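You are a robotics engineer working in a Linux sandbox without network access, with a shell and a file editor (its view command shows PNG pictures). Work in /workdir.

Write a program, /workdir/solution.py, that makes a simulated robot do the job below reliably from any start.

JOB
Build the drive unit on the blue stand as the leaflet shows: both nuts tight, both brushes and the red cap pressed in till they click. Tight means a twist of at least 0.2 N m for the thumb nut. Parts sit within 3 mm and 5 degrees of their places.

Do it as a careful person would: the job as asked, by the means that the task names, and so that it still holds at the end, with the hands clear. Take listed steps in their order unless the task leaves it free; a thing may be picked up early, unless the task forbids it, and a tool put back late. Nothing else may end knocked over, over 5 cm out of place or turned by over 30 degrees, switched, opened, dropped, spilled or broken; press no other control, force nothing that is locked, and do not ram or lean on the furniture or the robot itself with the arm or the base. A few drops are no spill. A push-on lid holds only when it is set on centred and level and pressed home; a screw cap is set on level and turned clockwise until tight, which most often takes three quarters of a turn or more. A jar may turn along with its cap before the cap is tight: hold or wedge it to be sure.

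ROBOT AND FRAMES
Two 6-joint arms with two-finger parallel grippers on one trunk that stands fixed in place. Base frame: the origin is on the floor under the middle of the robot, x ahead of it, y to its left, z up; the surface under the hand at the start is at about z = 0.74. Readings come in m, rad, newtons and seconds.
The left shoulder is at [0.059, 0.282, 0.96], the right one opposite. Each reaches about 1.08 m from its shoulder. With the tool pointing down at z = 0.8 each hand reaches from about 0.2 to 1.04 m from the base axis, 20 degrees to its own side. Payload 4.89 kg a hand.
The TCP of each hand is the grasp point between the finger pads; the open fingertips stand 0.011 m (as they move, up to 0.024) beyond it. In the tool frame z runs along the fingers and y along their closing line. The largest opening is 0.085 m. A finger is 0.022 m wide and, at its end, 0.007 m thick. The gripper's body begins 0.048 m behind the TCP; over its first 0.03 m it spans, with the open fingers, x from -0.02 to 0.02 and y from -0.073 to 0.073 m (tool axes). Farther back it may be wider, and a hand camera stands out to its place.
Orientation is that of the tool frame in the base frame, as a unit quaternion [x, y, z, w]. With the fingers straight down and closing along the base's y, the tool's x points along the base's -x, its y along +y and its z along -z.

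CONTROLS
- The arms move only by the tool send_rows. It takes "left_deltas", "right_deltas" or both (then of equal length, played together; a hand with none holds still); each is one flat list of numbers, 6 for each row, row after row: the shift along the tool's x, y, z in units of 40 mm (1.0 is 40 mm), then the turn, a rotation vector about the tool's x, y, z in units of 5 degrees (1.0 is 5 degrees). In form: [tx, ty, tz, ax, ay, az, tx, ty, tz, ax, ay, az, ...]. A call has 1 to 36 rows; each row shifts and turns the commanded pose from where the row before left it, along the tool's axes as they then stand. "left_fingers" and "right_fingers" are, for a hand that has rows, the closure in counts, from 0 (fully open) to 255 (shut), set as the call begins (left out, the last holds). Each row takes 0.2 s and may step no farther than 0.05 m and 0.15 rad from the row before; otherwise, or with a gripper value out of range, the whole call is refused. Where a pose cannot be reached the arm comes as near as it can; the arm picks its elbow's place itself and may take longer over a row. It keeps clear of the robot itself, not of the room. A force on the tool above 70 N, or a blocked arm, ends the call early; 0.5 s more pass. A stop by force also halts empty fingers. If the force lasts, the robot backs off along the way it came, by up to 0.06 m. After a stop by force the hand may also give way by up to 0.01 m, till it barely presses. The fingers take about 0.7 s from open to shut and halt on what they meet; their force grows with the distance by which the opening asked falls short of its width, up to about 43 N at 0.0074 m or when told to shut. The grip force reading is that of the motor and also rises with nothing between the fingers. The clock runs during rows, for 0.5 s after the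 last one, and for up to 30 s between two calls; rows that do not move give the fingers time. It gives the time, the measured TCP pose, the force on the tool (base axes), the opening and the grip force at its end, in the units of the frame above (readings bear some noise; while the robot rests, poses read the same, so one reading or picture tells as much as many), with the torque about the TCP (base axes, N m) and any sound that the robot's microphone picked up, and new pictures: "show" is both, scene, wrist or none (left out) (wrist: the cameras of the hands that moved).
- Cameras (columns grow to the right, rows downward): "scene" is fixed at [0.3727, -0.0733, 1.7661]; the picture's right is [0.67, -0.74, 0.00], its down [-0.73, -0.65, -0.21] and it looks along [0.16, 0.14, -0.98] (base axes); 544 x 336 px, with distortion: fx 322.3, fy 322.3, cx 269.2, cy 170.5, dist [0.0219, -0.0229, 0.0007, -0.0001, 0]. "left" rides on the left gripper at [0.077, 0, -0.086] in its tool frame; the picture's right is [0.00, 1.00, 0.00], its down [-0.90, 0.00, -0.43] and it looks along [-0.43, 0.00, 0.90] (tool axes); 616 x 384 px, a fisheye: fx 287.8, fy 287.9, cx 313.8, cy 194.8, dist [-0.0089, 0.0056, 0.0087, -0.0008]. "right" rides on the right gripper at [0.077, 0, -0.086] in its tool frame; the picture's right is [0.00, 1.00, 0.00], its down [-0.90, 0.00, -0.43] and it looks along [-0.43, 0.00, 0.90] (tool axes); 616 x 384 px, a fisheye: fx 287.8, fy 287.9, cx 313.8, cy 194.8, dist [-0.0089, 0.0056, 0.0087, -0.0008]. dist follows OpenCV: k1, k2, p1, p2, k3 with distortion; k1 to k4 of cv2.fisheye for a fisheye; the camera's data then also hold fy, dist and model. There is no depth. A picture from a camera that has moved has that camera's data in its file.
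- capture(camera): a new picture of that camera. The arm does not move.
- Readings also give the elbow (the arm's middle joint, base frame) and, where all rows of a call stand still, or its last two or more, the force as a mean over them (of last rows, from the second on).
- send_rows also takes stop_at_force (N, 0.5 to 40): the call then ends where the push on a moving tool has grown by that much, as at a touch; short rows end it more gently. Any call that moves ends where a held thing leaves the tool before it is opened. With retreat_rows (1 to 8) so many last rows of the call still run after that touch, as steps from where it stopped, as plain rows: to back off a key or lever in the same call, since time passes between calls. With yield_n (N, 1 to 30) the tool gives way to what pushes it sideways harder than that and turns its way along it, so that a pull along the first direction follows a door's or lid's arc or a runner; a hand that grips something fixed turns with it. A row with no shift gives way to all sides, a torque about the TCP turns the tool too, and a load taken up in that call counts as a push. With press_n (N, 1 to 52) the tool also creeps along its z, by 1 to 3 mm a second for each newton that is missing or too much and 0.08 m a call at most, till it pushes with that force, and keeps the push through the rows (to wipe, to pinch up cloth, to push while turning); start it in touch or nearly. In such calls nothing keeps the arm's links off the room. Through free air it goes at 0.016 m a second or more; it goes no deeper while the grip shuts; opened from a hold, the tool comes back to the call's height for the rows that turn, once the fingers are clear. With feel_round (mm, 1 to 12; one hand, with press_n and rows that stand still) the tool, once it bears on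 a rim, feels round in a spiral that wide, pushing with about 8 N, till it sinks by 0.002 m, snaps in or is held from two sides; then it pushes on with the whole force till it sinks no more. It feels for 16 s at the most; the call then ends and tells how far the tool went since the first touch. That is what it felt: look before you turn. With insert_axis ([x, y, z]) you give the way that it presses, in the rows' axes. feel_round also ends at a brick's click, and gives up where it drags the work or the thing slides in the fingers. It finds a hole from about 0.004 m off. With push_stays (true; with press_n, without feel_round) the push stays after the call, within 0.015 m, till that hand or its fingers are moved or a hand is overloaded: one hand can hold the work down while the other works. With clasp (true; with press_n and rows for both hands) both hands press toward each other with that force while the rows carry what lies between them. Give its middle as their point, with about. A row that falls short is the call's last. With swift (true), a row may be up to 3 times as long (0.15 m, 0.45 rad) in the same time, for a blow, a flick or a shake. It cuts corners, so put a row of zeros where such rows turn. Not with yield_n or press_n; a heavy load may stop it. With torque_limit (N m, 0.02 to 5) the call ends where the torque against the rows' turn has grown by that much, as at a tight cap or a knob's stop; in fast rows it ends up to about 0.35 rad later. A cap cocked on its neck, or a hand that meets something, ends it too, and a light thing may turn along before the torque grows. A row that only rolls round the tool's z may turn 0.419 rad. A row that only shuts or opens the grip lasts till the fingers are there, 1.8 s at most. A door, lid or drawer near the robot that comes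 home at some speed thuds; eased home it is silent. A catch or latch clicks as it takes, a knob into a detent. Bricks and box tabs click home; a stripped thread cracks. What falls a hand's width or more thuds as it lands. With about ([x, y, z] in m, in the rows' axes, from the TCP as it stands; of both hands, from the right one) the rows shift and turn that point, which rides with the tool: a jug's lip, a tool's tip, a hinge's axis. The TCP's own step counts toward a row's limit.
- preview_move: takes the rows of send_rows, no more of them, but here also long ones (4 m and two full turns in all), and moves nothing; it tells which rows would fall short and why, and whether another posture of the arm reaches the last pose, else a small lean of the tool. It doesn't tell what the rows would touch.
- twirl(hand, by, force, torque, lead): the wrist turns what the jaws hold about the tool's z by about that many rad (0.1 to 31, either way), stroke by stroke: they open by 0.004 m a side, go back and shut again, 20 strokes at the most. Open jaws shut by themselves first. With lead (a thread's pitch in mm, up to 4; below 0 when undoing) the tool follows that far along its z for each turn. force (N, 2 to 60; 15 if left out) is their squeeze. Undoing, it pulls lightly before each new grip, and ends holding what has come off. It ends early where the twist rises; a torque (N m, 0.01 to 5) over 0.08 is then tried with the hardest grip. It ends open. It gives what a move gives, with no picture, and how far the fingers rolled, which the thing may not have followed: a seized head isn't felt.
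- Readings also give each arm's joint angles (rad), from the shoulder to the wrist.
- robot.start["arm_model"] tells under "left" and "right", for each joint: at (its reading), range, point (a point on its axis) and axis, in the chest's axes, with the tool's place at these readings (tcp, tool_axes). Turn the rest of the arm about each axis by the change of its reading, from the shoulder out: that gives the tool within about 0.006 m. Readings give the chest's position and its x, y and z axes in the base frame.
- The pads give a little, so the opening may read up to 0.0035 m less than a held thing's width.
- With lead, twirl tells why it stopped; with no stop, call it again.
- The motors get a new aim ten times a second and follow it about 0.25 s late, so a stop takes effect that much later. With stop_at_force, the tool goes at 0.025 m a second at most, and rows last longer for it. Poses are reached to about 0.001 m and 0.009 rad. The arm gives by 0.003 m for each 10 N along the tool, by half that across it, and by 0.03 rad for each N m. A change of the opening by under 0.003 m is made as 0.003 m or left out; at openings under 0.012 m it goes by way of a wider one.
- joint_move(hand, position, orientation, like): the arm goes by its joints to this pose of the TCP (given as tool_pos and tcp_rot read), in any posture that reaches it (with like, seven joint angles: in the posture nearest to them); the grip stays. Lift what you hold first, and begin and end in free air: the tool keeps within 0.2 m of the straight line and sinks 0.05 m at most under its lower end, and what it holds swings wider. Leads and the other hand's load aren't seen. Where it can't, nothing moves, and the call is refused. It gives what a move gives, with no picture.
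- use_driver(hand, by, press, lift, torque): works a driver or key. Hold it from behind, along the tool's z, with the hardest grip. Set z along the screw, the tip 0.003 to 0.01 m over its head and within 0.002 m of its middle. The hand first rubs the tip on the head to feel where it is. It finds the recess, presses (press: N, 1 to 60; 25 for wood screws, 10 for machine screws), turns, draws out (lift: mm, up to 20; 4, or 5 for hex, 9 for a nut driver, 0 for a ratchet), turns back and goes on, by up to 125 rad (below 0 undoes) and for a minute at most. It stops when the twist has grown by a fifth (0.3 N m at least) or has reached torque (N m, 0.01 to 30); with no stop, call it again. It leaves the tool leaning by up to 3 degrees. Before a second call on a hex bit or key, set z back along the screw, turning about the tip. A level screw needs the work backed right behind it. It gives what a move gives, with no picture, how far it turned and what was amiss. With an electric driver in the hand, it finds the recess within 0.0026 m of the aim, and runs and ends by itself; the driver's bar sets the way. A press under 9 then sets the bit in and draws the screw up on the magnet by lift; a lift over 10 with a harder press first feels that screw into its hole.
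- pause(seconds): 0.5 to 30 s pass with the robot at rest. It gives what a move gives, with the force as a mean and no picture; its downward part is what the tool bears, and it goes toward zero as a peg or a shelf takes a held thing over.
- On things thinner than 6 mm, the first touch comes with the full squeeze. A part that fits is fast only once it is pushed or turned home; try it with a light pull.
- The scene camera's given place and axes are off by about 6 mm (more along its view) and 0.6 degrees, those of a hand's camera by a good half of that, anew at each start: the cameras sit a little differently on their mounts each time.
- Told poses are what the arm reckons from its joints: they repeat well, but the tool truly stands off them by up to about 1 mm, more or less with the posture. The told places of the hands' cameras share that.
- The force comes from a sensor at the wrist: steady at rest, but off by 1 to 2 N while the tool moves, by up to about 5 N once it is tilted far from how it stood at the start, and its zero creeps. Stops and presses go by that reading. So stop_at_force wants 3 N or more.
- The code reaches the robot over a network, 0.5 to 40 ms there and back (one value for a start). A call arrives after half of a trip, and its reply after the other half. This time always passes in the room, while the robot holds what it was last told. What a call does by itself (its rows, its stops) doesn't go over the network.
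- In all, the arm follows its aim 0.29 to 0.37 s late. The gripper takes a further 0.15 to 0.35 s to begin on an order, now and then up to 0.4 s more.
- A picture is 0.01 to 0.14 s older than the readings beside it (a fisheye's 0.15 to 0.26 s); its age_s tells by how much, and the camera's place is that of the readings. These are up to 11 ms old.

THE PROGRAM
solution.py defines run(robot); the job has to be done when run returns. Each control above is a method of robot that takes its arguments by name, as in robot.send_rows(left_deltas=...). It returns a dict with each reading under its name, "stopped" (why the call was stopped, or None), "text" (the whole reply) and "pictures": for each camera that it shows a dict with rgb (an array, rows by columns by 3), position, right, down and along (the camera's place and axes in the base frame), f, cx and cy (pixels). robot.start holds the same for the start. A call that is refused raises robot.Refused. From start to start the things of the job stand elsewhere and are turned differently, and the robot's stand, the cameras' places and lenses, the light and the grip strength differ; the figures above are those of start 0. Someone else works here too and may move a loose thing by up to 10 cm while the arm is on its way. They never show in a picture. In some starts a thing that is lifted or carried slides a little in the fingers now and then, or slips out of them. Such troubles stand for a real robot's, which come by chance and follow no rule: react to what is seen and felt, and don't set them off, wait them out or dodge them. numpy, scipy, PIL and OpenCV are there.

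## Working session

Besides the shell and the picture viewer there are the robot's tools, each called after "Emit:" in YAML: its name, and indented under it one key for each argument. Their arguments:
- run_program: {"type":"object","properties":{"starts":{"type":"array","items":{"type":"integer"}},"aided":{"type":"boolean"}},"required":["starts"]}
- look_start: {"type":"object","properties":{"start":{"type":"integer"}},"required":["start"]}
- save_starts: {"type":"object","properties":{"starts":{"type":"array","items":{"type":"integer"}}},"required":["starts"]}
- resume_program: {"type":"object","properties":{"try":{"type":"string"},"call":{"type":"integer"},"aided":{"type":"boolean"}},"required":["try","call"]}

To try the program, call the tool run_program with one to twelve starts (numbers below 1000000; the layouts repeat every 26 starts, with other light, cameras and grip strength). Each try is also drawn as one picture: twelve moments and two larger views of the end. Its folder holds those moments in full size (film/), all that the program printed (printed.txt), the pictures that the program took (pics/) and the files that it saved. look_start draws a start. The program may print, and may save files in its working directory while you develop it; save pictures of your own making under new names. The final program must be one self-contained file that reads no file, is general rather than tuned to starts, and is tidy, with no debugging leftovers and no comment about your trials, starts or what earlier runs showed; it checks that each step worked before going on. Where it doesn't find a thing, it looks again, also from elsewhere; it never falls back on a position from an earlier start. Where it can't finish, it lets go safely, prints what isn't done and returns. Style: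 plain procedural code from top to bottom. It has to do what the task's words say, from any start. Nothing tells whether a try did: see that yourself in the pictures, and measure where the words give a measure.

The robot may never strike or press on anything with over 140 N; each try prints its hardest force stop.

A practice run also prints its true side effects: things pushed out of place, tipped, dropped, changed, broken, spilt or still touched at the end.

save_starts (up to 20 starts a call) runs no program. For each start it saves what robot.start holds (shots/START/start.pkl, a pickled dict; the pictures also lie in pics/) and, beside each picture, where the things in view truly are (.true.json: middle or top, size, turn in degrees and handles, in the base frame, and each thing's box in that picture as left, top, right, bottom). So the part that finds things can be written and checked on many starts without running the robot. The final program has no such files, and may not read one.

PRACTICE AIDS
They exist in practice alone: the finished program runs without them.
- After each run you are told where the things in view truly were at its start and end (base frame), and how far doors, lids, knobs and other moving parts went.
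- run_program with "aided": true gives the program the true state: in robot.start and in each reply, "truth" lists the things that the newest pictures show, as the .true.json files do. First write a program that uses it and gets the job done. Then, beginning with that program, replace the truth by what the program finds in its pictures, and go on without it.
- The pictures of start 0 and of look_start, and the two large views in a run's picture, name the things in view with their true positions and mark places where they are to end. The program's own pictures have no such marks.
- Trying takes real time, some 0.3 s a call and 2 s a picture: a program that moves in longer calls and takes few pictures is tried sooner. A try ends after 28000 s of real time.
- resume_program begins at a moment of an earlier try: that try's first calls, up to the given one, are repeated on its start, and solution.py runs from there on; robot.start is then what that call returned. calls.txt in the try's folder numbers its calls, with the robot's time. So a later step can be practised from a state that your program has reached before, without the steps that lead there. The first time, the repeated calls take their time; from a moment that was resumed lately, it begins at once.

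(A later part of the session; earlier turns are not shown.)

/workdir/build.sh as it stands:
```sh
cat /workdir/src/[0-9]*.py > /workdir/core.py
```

View /workdir/view/a.png

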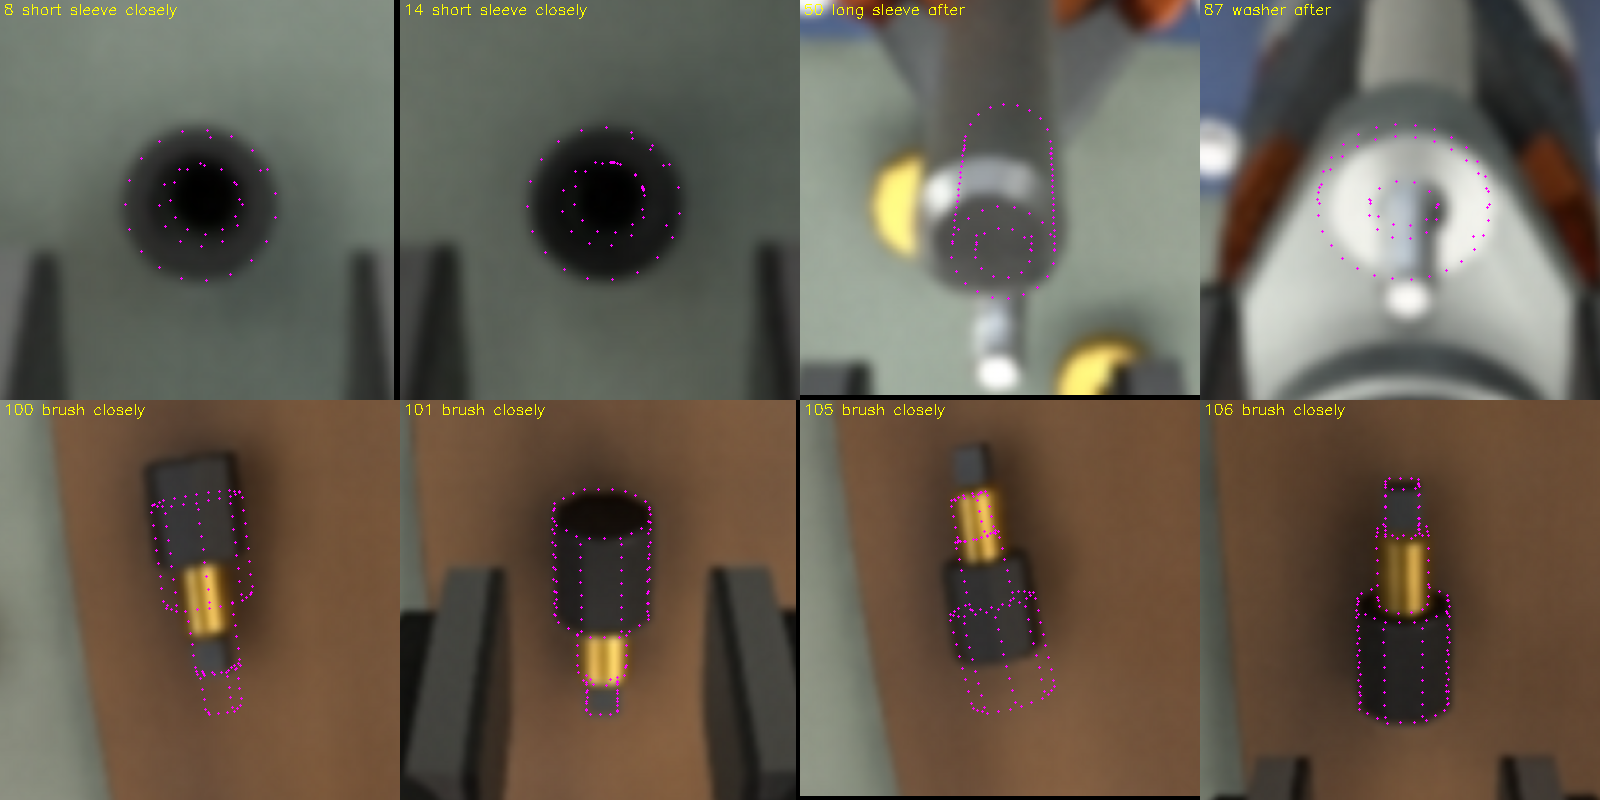

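```bash
cd /workdir && ls && wc -l src/* && cat mk.sh && cat full.py
```

```text
__pycache__
all11.sh
body.py
body_parts.py
build.sh
cache.pkl
cam.py
cells
cols.npy
core.py
dev.py
dims.py
e.py
ed.py
exlib.py
full.py
harness.py
mk.sh
pics
runs
s20_78.pkl
shots
solution.py
src
start0
t1.py
t10.py
t11.py
t12.py
t13.py
t14.py
t15.py
t16.py
t2.py
t3.py
t4.py
t5.py
t5b.py
t6.py
t7.py
t8.py
t9.py
tools_view.py
truth.py
view
vv.py
   97 src/10_basics.py
  142 src/20_shapes.py
   70 src/25_parts.py
   83 src/30_camera.py
   50 src/35_colours.py
  131 src/40_fit.py
  241 src/45_find.py
  148 src/60_arms.py
  117 src/65_clear.py
  125 src/70_survey.py
  135 src/75_grasp.py
  122 src/78_seats.py
  151 src/80_pick.py
  178 src/85_fit.py
  101 src/87_fasten.py
   68 src/90_run.py
 1959 total
cd /workdir; sh build.sh; cat core.py harness.py ${1:-body.py} > solution.py; python3 -m py_compile solution.py
_mc=make_cell
def make_cell(robot):
    cell=_mc(Spy(robot));CELLS.append(cell);return cell
```

```bash
cd /workdir && cat src/10_basics.py src/20_shapes.py src/25_parts.py
```

```text
"""Builds the drive unit on the blue stand, in the order of its leaflet.

Lengths are in millimetres and angles in degrees. A pose is a 4 x 4 matrix in the base frame.
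"""
import functools
import itertools

import cv2
import numpy as np
from scipy import ndimage
from scipy.spatial import cKDTree
from scipy.spatial.transform import Rotation

cv2.setNumThreads(1)

BENCH = 740.0
X, Y, Z = np.eye(3)


class Record:
    def __init__(self, **fields):
        self.__dict__.update(fields)


# ---------------------------------------------------------------- poses

def unit(v):
    v = np.asarray(v, float)
    return v / np.maximum(np.linalg.norm(v, axis=-1, keepdims=True), 1e-9)


def norm(v):
    return np.linalg.norm(v, axis=-1)


def angle_between(a, b):
    return float(np.degrees(np.arccos(np.clip(unit(a) @ unit(b), -1, 1))))


def swing_to(a, b):
    """The rotation vector that turns one direction into another."""
    return unit(np.cross(a, b)) * angle_between(a, b)


def shift(v):
    pose = np.eye(4)
    pose[:3, 3] = v
    return pose


def turn(rotation_vector, about=(0, 0, 0)):
    pose = np.eye(4)
    pose[:3, :3] = cv2.Rodrigues(np.radians(np.asarray(rotation_vector, float)))[0]
    pose[:3, 3] = about - pose[:3, :3] @ about
    return pose


def turn_of(pose):
    return np.degrees(cv2.Rodrigues(np.ascontiguousarray(pose[:3, :3]))[0].ravel())


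def inverse(pose):
    back = np.eye(4)
    back[:3, :3] = pose[:3, :3].T
    back[:3, 3] = -pose[:3, :3].T @ pose[:3, 3]
    return back


def apply(pose, points):
    return np.asarray(points) @ pose[:3, :3].T + pose[:3, 3]


def frame(origin, z, y=None):
    """The pose at origin with the given z axis, and a y axis as near to y as can be."""
    z = unit(z)
    if y is None:
        y = Y if abs(z[1]) < 0.9 else X
    x = unit(np.cross(y, z))
    pose = shift(origin)
    pose[:3, :3] = np.column_stack([x, np.cross(z, x), z])
    return pose


def heading(degrees):
    return np.array([np.cos(np.radians(degrees)), np.sin(np.radians(degrees)), 0.0])


def between(a, b, share):
    pose = a @ turn(share * turn_of(inverse(a) @ b))
    pose[:3, 3] = a[:3, 3] + share * (b[:3, 3] - a[:3, 3])
    return pose


def thinned(count, most):
    return np.linspace(0, count - 1, min(count, most)).astype(int)


# ---------------------------------------------------------------- shapes

AIR, GREEN, WOOD, BLUE, GOLD, COPPER, RED, DARK, PALE, IRON = range(10)
VOXEL = 0.6


def circle(diameter, x=0, y=0, corners=40, start=0):
    angles = np.radians(start + np.arange(corners) * 360 / corners)
    return np.column_stack([np.cos(angles), np.sin(angles)]) * diameter / 2 + (x, y)


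def hull(*outlines):
    return cv2.convexHull(np.vstack(outlines).astype(np.float32))[:, 0].astype(float)


def box(length, width, x=0, y=0, radius=0, angle=0):
    corners = np.array([(1, 1), (-1, 1), (-1, -1), (1, -1)]) * (length / 2 - radius, width / 2 - radius) + (x, y)
    if radius:
        corners = hull(*[circle(2 * radius, *corner, corners=20) for corner in corners])
    return corners @ turn(angle * Z)[:2, :2].T


def prism(outline, low, high, colour, taper=1.0, axes=(0, 1, 2)):
    """A convex outline drawn out along the last of the axes. With the colour AIR it cuts a hole."""
    sides = np.roll(outline, -1, 0) - outline
    return Record(outline=outline, middle=outline.mean(0), sides=sides, normals=unit(sides[:, ::-1] * (1, -1)),
                  low=low, high=high, colour=colour, taper=taper, axes=axes)


def rod(diameter, low, high, colour, x=0, y=0, top=None, axes=(0, 1, 2)):
    return prism(circle(diameter, x, y), low, high, colour, (top or diameter) / diameter, axes)


def prism_scale(solid, height):
    return 1 + (solid.taper - 1) * (height - solid.low) / (solid.high - solid.low)


def paint(solids, coordinates):
    """The colour at the given x, y and z coordinates, which broadcast against each other."""
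    colours = np.zeros(np.broadcast(*coordinates).shape, np.uint8)
    for solid in solids:
        u, v, w = (coordinates[axis] for axis in solid.axes)
        planes = solid.normals / np.sum(solid.normals * (solid.outline - solid.middle), 1, keepdims=True)
        gauge = np.max(np.multiply.outer(u - solid.middle[0], planes[:, 0])
                       + np.multiply.outer(v - solid.middle[1], planes[:, 1]), -1)
        colours[gauge <= np.where((w >= solid.low) & (w <= solid.high), prism_scale(solid, w), -1)] = solid.colour
    return colours


def prism_points(solid, flat, height):
    height = np.broadcast_to(height, len(flat)).astype(float)
    flat = solid.middle + (flat - solid.middle) * prism_scale(solid, height)[:, None]
    return np.column_stack([flat, height])[:, np.argsort(solid.axes)]


def prism_normals(solid):
    slope = np.sum(solid.normals * (solid.outline - solid.middle), 1) * (1 - solid.taper) / (solid.high - solid.low)
    return unit(np.column_stack([solid.normals, slope]))[:, np.argsort(solid.axes)]


def rim_edges(solids, solid, spacing):
    """Edge samples round both ends of a prism: place, tangent, two face normals, way out, sharpness."""
    ends = np.cumsum(norm(solid.sides))
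    count = max(12, int(ends[-1] / spacing))
    along = (np.arange(count) + 0.37) * ends[-1] / count
    side = np.searchsorted(ends, along)
    flat = solid.outline[side] + solid.sides[side] * (1 - (ends[side] - along) / norm(solid.sides)[side])[:, None]
    order = np.argsort(solid.axes)
    tangent = np.column_stack([unit(solid.sides)[side], np.zeros(count)])[:, order]
    wall = prism_normals(solid)[side]
    for height, sign in ((solid.low, -1), (solid.high, 1)):
        points = prism_points(solid, flat, height)
        cap = np.tile(sign * Z[order], (count, 1))
        level = np.cross(tangent, Z[order])
        ways = np.array([np.cos(a) * level + np.sin(a) * cap for a in np.radians(np.arange(12) * 30 + 15)])
        around = paint(solids, np.moveaxis(points + 0.12 * ways, -1, 0))
        filled = np.sum(around > 0, 0)
        two_colours = around.max(0) != np.where(around > 0, around, 99).min(0)
        keep = (filled > 0) & (filled < 12) & ((filled < 6) | (filled > 8) | two_colours)
        out = unit(np.sum(ways * (around == 0)[..., None], 0))
        flip = -1 if solid.colour == AIR else 1
        yield np.column_stack([points, tangent, flip * wall, cap, out, np.ones(count)])[keep]


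def side_edges(solids, solid, spacing):
    """Edge samples along a prism's side. Those that aren't sharp count only where they form the outline."""
    count = max(1, round((solid.high - solid.low) / spacing))
    heights = solid.low + (np.arange(count) + 0.5) * (solid.high - solid.low) / count
    flat = np.tile(solid.outline, (count, 1))
    heights = np.repeat(heights, len(solid.outline))
    points = prism_points(solid, flat, heights)
    tangent = unit(prism_points(solid, flat, heights + 1) - points)
    normals = prism_normals(solid) * (-1 if solid.colour == AIR else 1)
    first, second = np.tile(normals, (count, 1)), np.tile(np.roll(normals, 1, 0), (count, 1))
    out = unit(first + second)
    keep = (paint(solids, (points + 0.2 * out).T) == AIR) & (paint(solids, (points - 0.2 * out).T) != AIR)
    return np.column_stack([points, tangent, first, second, out, np.sum(first * second, 1) < 0.8])[keep]


def make_shape(solids, spacing=2.0):
    """Voxels to tell what hides what, edge samples to fit to pictures, and coloured surface points."""
    corners = np.vstack([prism_points(solid, solid.outline, height)
                         for solid in solids if solid.colour != AIR for height in (solid.low, solid.high)])
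    low, high = corners.min(0), corners.max(0)
    origin = low - 1.5 * VOXEL
    grid = paint(solids, np.ix_(*[np.arange(a, b + 2 * VOXEL, VOXEL) for a, b in zip(origin, high)]))
    cells = np.argwhere((grid > 0) & ~ndimage.binary_erosion(grid > 0))
    cells = np.random.default_rng(0).permutation(cells)
    _, first = np.unique((cells * VOXEL // spacing) @ (1, 1e3, 1e6), return_index=True)
    cells = cells[np.sort(first)]
    edges = np.vstack([block for solid in solids
                       for block in (*rim_edges(solids, solid, spacing), side_edges(solids, solid, spacing))])
    edges = edges[edges[:, 2] > min(low[2] + 0.1, -0.1)]
    steps = np.array(list(itertools.product(range(-2, 3), repeat=3)))
    normals = unit((np.pad(grid, 2)[tuple((cells + 2 + steps[:, None]).T)] == AIR) @ steps)
    middle = (low + high) / 2
    core = ndimage.binary_erosion(ndimage.binary_fill_holes(grid > 0, np.ones((3, 3, 1))), iterations=2)
    return Record(grid=grid, core=core, spacing=spacing, origin=origin, low=low, high=high, middle=middle, radius=norm(corners - middle).max(),
                  corners=corners, skin=origin + cells * VOXEL, normals=normals, colours=grid[tuple(cells.T)],
                  points=edges[:, 0:3], tangents=edges[:, 3:6], faces=(edges[:, 6:9], edges[:, 9:12]),
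                  outward=edges[:, 12:15], sharp=edges[:, 15] > 0)


def colour_at(shape, points):
    cells = ((points - shape.origin) / VOXEL + 0.5).astype(np.int32)
    return shape.grid.ravel()[np.ravel_multi_index(np.moveaxis(cells, -1, 0), shape.grid.shape, mode="clip")]


def hidden_by(shape, points, eye, first=1.0):
    """Which points the shape hides from the eye, all given in the shape's own frame."""
    ways = unit(eye - points)
    safe = np.where(np.abs(ways) < 1e-6, 1e-6, ways)
    a, b = (shape.low - points) / safe, (shape.high - points) / safe
    enter, leave = np.maximum(np.minimum(a, b).max(1), first), np.maximum(a, b).min(1)
    hidden = leave > enter
    if hidden.any():
        enter, leave = enter[hidden, None], leave[hidden, None]
        steps = enter + (leave - enter) * np.linspace(0, 1, int(np.clip((leave - enter).max() / 2, 6, 32))) ** 1.5
        hidden[hidden] = colour_at(shape, points[hidden, None] + ways[hidden, None] * steps[..., None]).any(1)
    return hidden


# ---------------------------------------------------------------- the kit

ROD = 39.0
SIDEWAYS = (1, 2, 0)
BOTH = (-1, 1)


def flange(tip):
    return hull(circle(56, corners=60), circle(tip, 0, ROD), circle(tip, 0, -ROD))


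def kit_solids(v):
    """Every part with its z along the motor's axis, from its lowest face up; a brush from its tip back.

    The ends of the rods and of the shaft count from their tops and have no edges where they are cut off.
    """
    return {
        "stand": [prism(box(116, 110), 0, 5.6, BLUE), prism(box(44, 100, radius=8), 5.6, 39.5, BLUE),
                  *[rod(13.2, 5.6, 6.3, PALE, 46.1 * a, 42.1 * b) for a in BOTH for b in BOTH],
                  *[rod(4, 39.5, 46, PALE, 0, 24.5 * a) for a in BOTH], rod(11.5, 8, 39.5, AIR)],
        "shield": [prism(flange(20), 0, 8, PALE), rod(38, 8, 14, PALE), rod(31.5, 8, 14, AIR), rod(15, 0, 8, AIR),
                   *[rod(5.4, 0, 8, AIR, 0, 24.5 * a) for a in BOTH],
                   *[rod(5.7, 8, 126, PALE, 0, ROD * a) for a in BOTH]],
        "field": [*[prism(box(6, 9, 24.7, angle=a + b), low, low + 8, COPPER)
                    for low in (0, 38) for a in (0, 180) for b in (-36, -18, 0, 18, 36)],
                  prism(flange(16), 8, 38, IRON), rod(42.8, 8, 38, AIR), *[rod(7, 8, 38, AIR, 0, ROD * a) for a in BOTH]],
        "armature": [rod(8.8, 0.5, 128.5, PALE), rod(9.6, 128.5, 202.4, PALE), rod(9.6, 202.4, 204, PALE, top=7),
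                     rod(15, 49.5, 55.5, PALE), rod(24, 55.5, 58.5, COPPER, top=33), rod(33, 58.5, 68, COPPER),
                     rod(39.3, 68, 98, IRON), rod(33, 98, 105, COPPER),
                     rod(33, 105, 108, COPPER, top=24), rod(23.6, 108, 128.5, COPPER)],
        "bracket": [*[prism(box(14, 17, 21 * a), 0, 18, DARK) for a in BOTH],
                    *[rod(14, low, low + 1, GOLD, 0, 9, axes=SIDEWAYS) for low in (-29, 28)],
                    rod(9, -29, 29, AIR, 0, 9, axes=SIDEWAYS),
                    prism(flange(20), 18, 25.2, PALE), rod(38.3, 25.2, 31.6, PALE),
                    rod(31.5, 25.2, 31.6, AIR), rod(15, 18, 25.2, AIR),
                    *[rod(7.4, 18, 25.2, AIR, 0, ROD * a) for a in BOTH]],
        "bearing": [rod(30, 0, 9, PALE), rod(24.6, 0, 9, RED), rod(16.4, 0, 9, PALE), rod(11, 0, 9, AIR)],
        "short sleeve": [rod(12.7, 0, 27, DARK), rod(7, 0, 27, AIR)],
        "long sleeve": [rod(12.9, 0, 35, PALE), rod(7, 0, 35, AIR)],
        "washer": [rod(18, 0, 2.4, PALE), rod(7.3, 0, 2.4, AIR)],
        "nut": [rod(15, 0, 6.2, GOLD), rod(25, 6.2, 14, GOLD), rod(25, 14, 15, GOLD, top=23.8), rod(6.5, 0, 15, AIR)],
        "brush": [prism(box(4.8, 4.8), 0, 7, IRON), rod(7.5, 7, 18.6, GOLD),
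                  prism(circle(14.8, corners=8, start=22.5), 18.6, 35.4, DARK)],
        "collar": [rod(17.8, 0, 14.8, GOLD), rod(10.4, 0, 14.8, AIR)],
        "fan": [rod(56, 0, 1.5, GOLD), rod(20, 1.5, 12, GOLD),
                *[prism(box(18.4, 1.5, 18.8, angle=a), 1.5, 12, GOLD) for a in range(0, 360, 30)], rod(10.2, 0, 12, AIR)],
        "pulley": [rod(40, 0, 3.5, PALE), rod(40, 3.5, 9, PALE, top=28), rod(28, 9, 14.5, PALE, top=40),
                   rod(40, 14.5, 18, PALE), rod(10.4, 0, 18, AIR)],
        "cap": [rod(17, 0, 11.1, RED), rod(17, 11.1, 14.5, RED, top=11.2), rod(10.4, 0, 10, AIR)],
        "rod's end": [rod(6, -16, -1, PALE), rod(6, -1, 0, PALE, top=4.2)],
        "shaft's end": [rod(9.9, -20, -1.6, PALE), rod(9.9, -1.6, 0, PALE, top=7)],
        "post": [prism(box(100, 80), 0, 9, WOOD), prism(box(40, 40, radius=4), 9, 61, WOOD),
                 rod(11.5, 20, 61, AIR)],
        "cradle": [prism(box(110, 80), 0, 9, WOOD),
                   *[prism(box(8, 32, 24 * a), 9, 29, WOOD) for a in BOTH]],
        "board": [prism(box(116, 210), 0, 9, WOOD)],
    }


FIXTURES = ("board", "post", "cradle")
KIT = ["shield", "short sleeve", "short sleeve", "bearing", "field", "long sleeve", "long sleeve", "armature", "bracket",
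       "washer", "washer", "bearing", "nut", "nut", "brush", "brush", "collar", "fan", "pulley", "cap"]
SHAPES = {}


def build_shapes():
    for name, solids in kit_solids(lambda k, d: d).items():
        SHAPES[name] = make_shape(solids, 4.0 if name in FIXTURES + ("stand",) else 2.0 if name in KIT else 1.0)
```

```bash
cd /workdir && cat src/30_camera.py src/35_colours.py src/40_fit.py
```

```text
# ---------------------------------------------------------------- pictures

NOMINAL_MOUNT = np.array([[0, -0.9028, -0.4301, 76.9], [1, 0, 0, 0], [0, -0.4301, 0.9028, -85.8], [0, 0, 0, 1]])


def tip_reach(opening):
    """How far the fingertips stand beyond the TCP."""
    return np.sqrt(57.15 ** 2 - (opening / 2 - 6) ** 2) - 33


def hand_boxes(opening):
    """The hand as boxes in the tool frame: lowest corners and highest corners."""
    half, tip = opening / 2, tip_reach(opening)
    finger = [(-11, half, tip - 38, 11, half + 7, tip), (-8, half, tip - 38, 8, half + 13, tip - 6),
              (-15, half, tip - 60, 15, half + 31, tip - 38), (-20, 0.5 * half, -62, 20, 50 + 0.56 * half, tip - 58)]
    mirrored = [(a, -e, c, d, -b, f) for a, b, c, d, e, f in finger]
    body = [(-20, -60 - 0.32 * half, -100, 20, 60 + 0.32 * half, -56), (-16, -30, -100, 16, 30, -48),
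            (-38, -38, -200, 38, 38, -99), (-56, -17, -121, -20, 17, -82), (38, -15, -126, 100, 15, -82)]
    boxes = np.array(finger + mirrored + body, float)
    return boxes[:, :3], boxes[:, 3:]


def project(view, points):
    local = (points - view.pose[:3, 3]) @ view.pose[:3, :3]
    aside = np.maximum(np.hypot(local[..., 0], local[..., 1]), 1e-9)
    angle = np.arctan2(aside, local[..., 2])
    square = np.minimum(angle, 1.4) ** 2
    k = view.distortion
    radius = angle * (1 + square * (k[0] + square * (k[1] + square * (k[2] + square * k[3]))))
    return local[..., :2] * (radius / aside)[..., None] * view.focal + view.centre


def sight_lines(view, pixels):
    flat = (np.asarray(pixels, float) - view.centre) / view.focal
    radius = np.maximum(norm(flat), 1e-9)
    angle, k = radius, view.distortion
    for _ in range(4):
        square = angle ** 2
        angle = radius / (1 + square * (k[0] + square * (k[1] + square * (k[2] + square * k[3]))))
    local = np.concatenate([flat * (np.sin(angle) / radius)[..., None], np.cos(angle)[..., None]], -1)
    return local @ view.pose[:3, :3].T


def free_pixels(view, boxes):
    """The part of a picture that shows neither the lens's dark rim nor the given boxes of the hand."""
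    free = np.zeros(view.image.shape[:2], np.uint8)
    cv2.circle(free, tuple(int(c) for c in view.centre), int(1.07 * view.focal[0]), 1, -1)
    free[:3], free[-3:], free[:, :3], free[:, -3:] = 0, 0, 0, 0
    for low, high in boxes:
        pixels = project(view, apply(view.tool, list(itertools.product(*zip(low, high)))))
        cv2.fillConvexPoly(free, cv2.convexHull(np.round(pixels).astype(np.int32)), 0)
    return free


def make_view(picture, hand):
    """A hand camera's picture with its pose. The camera's axes are told more finely than the tool's."""
    tool = shift(hand.pose[:3, 3])
    told = np.column_stack([picture["right"], picture["down"], picture["along"]])
    tool[:3, :3] = Rotation.from_matrix(told @ NOMINAL_MOUNT[:3, :3].T).as_matrix()
    fingers = np.stack(hand_boxes(hand.opening), 1)[:-3] + [[-0.7], [0.7]]
    view = Record(tool=tool, pose=tool @ hand.mount, tint=hand.tint, fingers=fingers if hand.held else None,
                  focal=np.array([picture["f"], picture["fy"]]), centre=np.array([picture["cx"], picture["cy"]]),
                  distortion=np.array(picture["dist"], float), colours=None,
                  image=cv2.GaussianBlur(np.asarray(picture["rgb"], np.float32), (0, 0), 0.7))
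    view.free = free_pixels(view, () if hand.held else fingers)
    return view


def look_up(layers, pixels, layer=None):
    columns = np.clip((pixels[..., 0] + 0.5).astype(np.int32), 0, layers.shape[-1] - 1)
    rows = np.clip((pixels[..., 1] + 0.5).astype(np.int32), 0, layers.shape[-2] - 1)
    return layers[rows, columns] if layer is None else layers[layer, rows, columns]


def behind_fingers(view, points):
    """A held part can show in front of the fingers, so here each line of sight is followed."""
    back = inverse(view.tool)
    eye = apply(back, view.pose[:3, 3])
    shares = (view.fingers - eye)[..., None] / (apply(back, points) - eye + 1e-9).T
    enter, leave = shares.min(1).max(1), shares.max(1).min(1)
    return np.any(enter < np.minimum(leave, 1), 0)


# ---------------------------------------------------------------- colours

# Relative to the bench: the two ends of each colour's range of tints, its spread, its range of brightness.
PALETTE = {
    GREEN: ((-0.015, -0.015), (0.003, 0.004), 0.022, (-0.7, 0.4)),
    WOOD: ((0.26, -0.14), (0.38, -0.38), 0.04, (-1.3, 0.1)),
    BLUE: ((-0.08, 0.27), (-0.6, 0.62), 0.06, (-1.6, 0.6)),
    GOLD: ((0.12, -0.24), (0.4, -1.5), 0.08, (-1.6, 0.9)),
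    COPPER: ((0.5, -0.34), (0.85, -1.0), 0.08, (-1.6, 0.9)),
    RED: ((0.42, 0.03), (1.2, -0.2), 0.08, (-1.2, 0.9)),
    DARK: ((0.02, 0.03), (0.09, 0.07), 0.05, (-4.0, -0.8)),
    PALE: ((0.06, 0.045), (0.14, 0.04), 0.035, (-0.45, 0.9)),
}


def tones(image):
    """Logarithms of red over green, blue over green, and brightness."""
    red, green, blue = (np.log(image[..., channel] + 8) for channel in range(3))
    return red - green, blue - green, np.maximum(np.maximum(red, green), blue)


def bench_tint(views):
    """The bench's pale green as one camera shows it; all other colours are judged against it."""
    samples = np.column_stack(tones(np.vstack([view.image[20:220:4, 150:-150:4].reshape(-1, 3) for view in views])))
    samples = samples[(samples[:, 2] > 4.4) & (samples[:, 2] < 5.55), :2]
    tint = np.array([-0.08, -0.06])
    for width in (0.15, 0.1, 0.06, 0.03, 0.03, 0.02, 0.02):
        weights = np.exp(-0.5 * np.sum(((samples - tint) / width) ** 2, 1))
        tint = (weights @ samples + tint) / (weights.sum() + 1)
    return tint


def colour_layers(view):
    """For each colour of the palette, how likely each pixel is to have it, from 0 to 255."""
    if view.colours is None:
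        red, blue, light = tones(view.image)
        red, blue = red - np.float32(view.tint[0]), blue - np.float32(view.tint[1])
        bench = light[(np.hypot(red, blue) < 0.025) & (light > 4.3) & (view.free > 0)]
        light = light - np.float32(np.percentile(np.r_[bench, np.full(1500, 5.15)], 65))
        layers = np.full((IRON + 1, *light.shape), 1e-4, np.float32)
        for colour, ((r0, b0), (r1, b1), spread, (dim, bright)) in PALETTE.items():
            share = np.clip(((red - r0) * (r1 - r0) + (blue - b0) * (b1 - b0)) / ((r1 - r0) ** 2 + (b1 - b0) ** 2), 0, 1)
            off = ((red - r0 - share * (r1 - r0)) ** 2 + (blue - b0 - share * (b1 - b0)) ** 2) / spread ** 2
            off = 1 + (off + ((light - np.clip(light, dim, bright)) / 0.14) ** 2) / 6
            layers[colour] = 0.05 / spread / np.square(off * off)
        view.colours = (255 * layers / layers.sum(0)).astype(np.uint8)
        view.colours[IRON] = view.colours[DARK] + view.colours[PALE]
    return view.colours


# ---------------------------------------------------------------- fitting a shape to pictures

def in_sight(view, points, others):
    seen = look_up(view.free, project(view, points)) > 0
    if view.fingers is not None:
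        seen &= ~behind_fingers(view, points)
    for thing in others:
        if seen.any():
            back = inverse(thing.pose)
            seen[seen] = ~hidden_by(SHAPES[thing.kind], apply(back, points[seen]), apply(back, view.pose[:3, 3]), 3.0)
    return seen


def visible_edges(shape, pose, view, others=(), most=220):
    """The numbers of the shape's edge samples that show in a view."""
    eye = apply(inverse(pose), view.pose[:3, 3])
    first, second = (np.einsum("ij,ij->i", face, eye - shape.points) > 0 for face in shape.faces)
    chosen = np.flatnonzero(np.where(shape.sharp, True, first != second))
    chosen = chosen[thinned(len(chosen), 2 * most)]
    lifted = shape.points[chosen] + 0.7 * shape.outward[chosen]
    shown = ~hidden_by(shape, lifted, eye)
    chosen = chosen[shown][in_sight(view, apply(pose, lifted[shown]), others)]
    return chosen[thinned(len(chosen), most)]


def edge_lines(shape, pose, view, chosen):
    """For edge samples: their places, pixels, normals in the picture, and pixels across per millimetre moved."""
    points = apply(pose, shape.points[chosen])
    pixels = project(view, points + np.vstack([np.zeros(3), 0.1 * np.eye(3)])[:, None])
    slopes = (pixels[1:] - pixels[0]) / 0.1
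    along = np.einsum("kij,ik->ij", slopes, shape.tangents[chosen] @ pose[:3, :3].T)
    across = unit(along[:, ::-1] * (1, -1))
    return points, pixels[0], across, np.einsum("kij,ij->ik", slopes, across)


def nearest_steps(view, pixels, across, reach):
    """How far along its normal the picture steps near each pixel, and how clear that step is (0 to 1)."""
    step = 0.5 if reach < 3 else 1.0
    offsets = np.arange(-np.ceil(reach / step) - 2, np.ceil(reach / step) + 3) * step
    line = pixels[:, None] + across[:, None] * offsets[:, None]
    aside = (across[:, ::-1] * (1, -1))[:, None]
    profile = sum(cv2.remap(view.image, (line + side * aside).astype(np.float32), None, cv2.INTER_LINEAR,
                            borderMode=cv2.BORDER_REPLICATE) for side in (-1, 0, 1)) / 3
    change = (profile[:, 2:] - profile[:, :-2]) / (2 * step)
    grey = change.mean(-1)
    strength = np.sqrt(grey ** 2 + 2 * np.sum((change - grey[..., None]) ** 2, -1))
    before, here, after = strength[:, :-2], strength[:, 1:-1], strength[:, 2:]
    merit = np.where((here >= before) & (here > after), here / (here + 8), 0) * np.exp(-0.7 * (offsets[2:-2] / reach) ** 2)
    rows, best = np.arange(len(pixels)), merit.argmax(1)
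    before, here, after = before[rows, best], here[rows, best], after[rows, best]
    fine = np.clip(0.5 * (after - before) / np.maximum(2 * here - before - after, 1e-6), -0.5, 0.5)
    return offsets[2:-2][best] + fine * step, np.where(merit[rows, best] > 0, np.clip((here - 1.5) / 4, 0, 1), 0)


def edge_equations(shape, pose, view, chosen, reach, about):
    """Rows of least squares for a small shift and turn (degrees, about a point) of the shape."""
    points, pixels, across, slopes = edge_lines(shape, pose, view, chosen)
    misses, clarity = nearest_steps(view, pixels, across, reach)
    return np.hstack([slopes, np.radians(np.cross(points - about, slopes))]), misses, clarity


def robust_solve(rows, misses, weights, scale, prior, pull):
    answer = np.zeros(rows.shape[1])
    for spread in (2 * scale, scale, scale):
        trust = weights / (1 + ((misses - rows @ answer) / spread) ** 2) ** 2
        answer = np.linalg.solve((rows.T * trust) @ rows + prior, (rows.T * trust) @ misses + prior @ pull)
    return answer


FREE = (20, 20, 20, 40, 40, 40)
FLAT = (20, 20, 0.01, 0.01, 0.01, 40)
LEVEL = (20, 20, 20, 0.01, 0.01, 40)


def fit(kind, pose, views, others=(), reaches=(4, 3, 2, 1.5), slack=FREE, axes=np.eye(3), about=None):
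    """The pose at which a shape's edges lie best on the pictures' edges.

    slack tells how far it is likely to be off the given pose, along the given axes and about them through a point.
    """
    shape, start = SHAPES[kind], pose
    pivot = shape.middle if about is None else apply(inverse(pose), about)
    both = np.kron(np.eye(2), axes)
    prior = both @ np.diag(4 / np.square(slack, dtype=float)) @ both.T
    for reach in reaches:
        chosen = [(view, visible_edges(shape, pose, view, others)) for view in views]
        for _ in range(2):
            middle = apply(pose, pivot)
            blocks = [edge_equations(shape, pose, view, edges, reach, middle) for view, edges in chosen if len(edges)]
            if not blocks:
                return pose
            rows, misses, clarity = (np.concatenate(column) for column in zip(*blocks))
            pull = np.r_[apply(start, pivot) - middle, turn_of(start @ inverse(pose))]
            change = robust_solve(rows, misses, clarity, 0.5 * reach, prior, pull)
            pose = shift(change[:3]) @ turn(change[3:], middle) @ pose
    return pose


def edge_match(kind, pose, views, others=()):
    """The share of a shape's visible edges that the pictures bear out."""
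    shape, hits = SHAPES[kind], [np.zeros(6)]
    for view in views:
        chosen = visible_edges(shape, pose, view, others)
        if len(chosen):
            _, pixels, across, _ = edge_lines(shape, pose, view, chosen)
            misses, clarity = nearest_steps(view, pixels, across, 2)
            hits.append(clarity * np.exp(-0.5 * (misses / 0.9) ** 2))
    return float(np.concatenate(hits).mean())


def fit_mount(views, mount, stand):
    """Where the camera truly sits on the hand, from views of the stand from several sides."""
    shape = SHAPES["stand"]
    prior = np.diag(4 / np.square(np.r_[20, 20, 0.01, 0.01, 0.01, 20, 3, 3, 3, 0.5, 0.5, 0.5]))
    for reach in (9, 7, 5, 4, 3, 2, 2, 1.5, 1.5):
        blocks = []
        for view in views:
            chosen = visible_edges(shape, stand, view, most=400)
            rows, misses, clarity = edge_equations(shape, stand, view, chosen, reach, stand[:3, 3])
            swing = rows[:, 3:] + np.radians(np.cross(stand[:3, 3] - view.pose[:3, 3], rows[:, :3]))
            axes = view.pose[:3, :3]
            blocks.append((np.hstack([rows, -rows[:, :3] @ axes, -swing @ axes]), misses, clarity))
        rows, misses, clarity = (np.concatenate(column) for column in zip(*blocks))
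        back = inverse(mount) @ NOMINAL_MOUNT
        change = robust_solve(rows, misses, clarity, 0.5 * reach, prior, np.r_[np.zeros(6), back[:3, 3], turn_of(back)])
        stand = shift(change[:3]) @ turn(change[3:6], stand[:3, 3]) @ stand
        mount = mount @ shift(change[6:9]) @ turn(change[9:])
        for view in views:
            view.pose = view.tool @ mount
    return mount, stand
```

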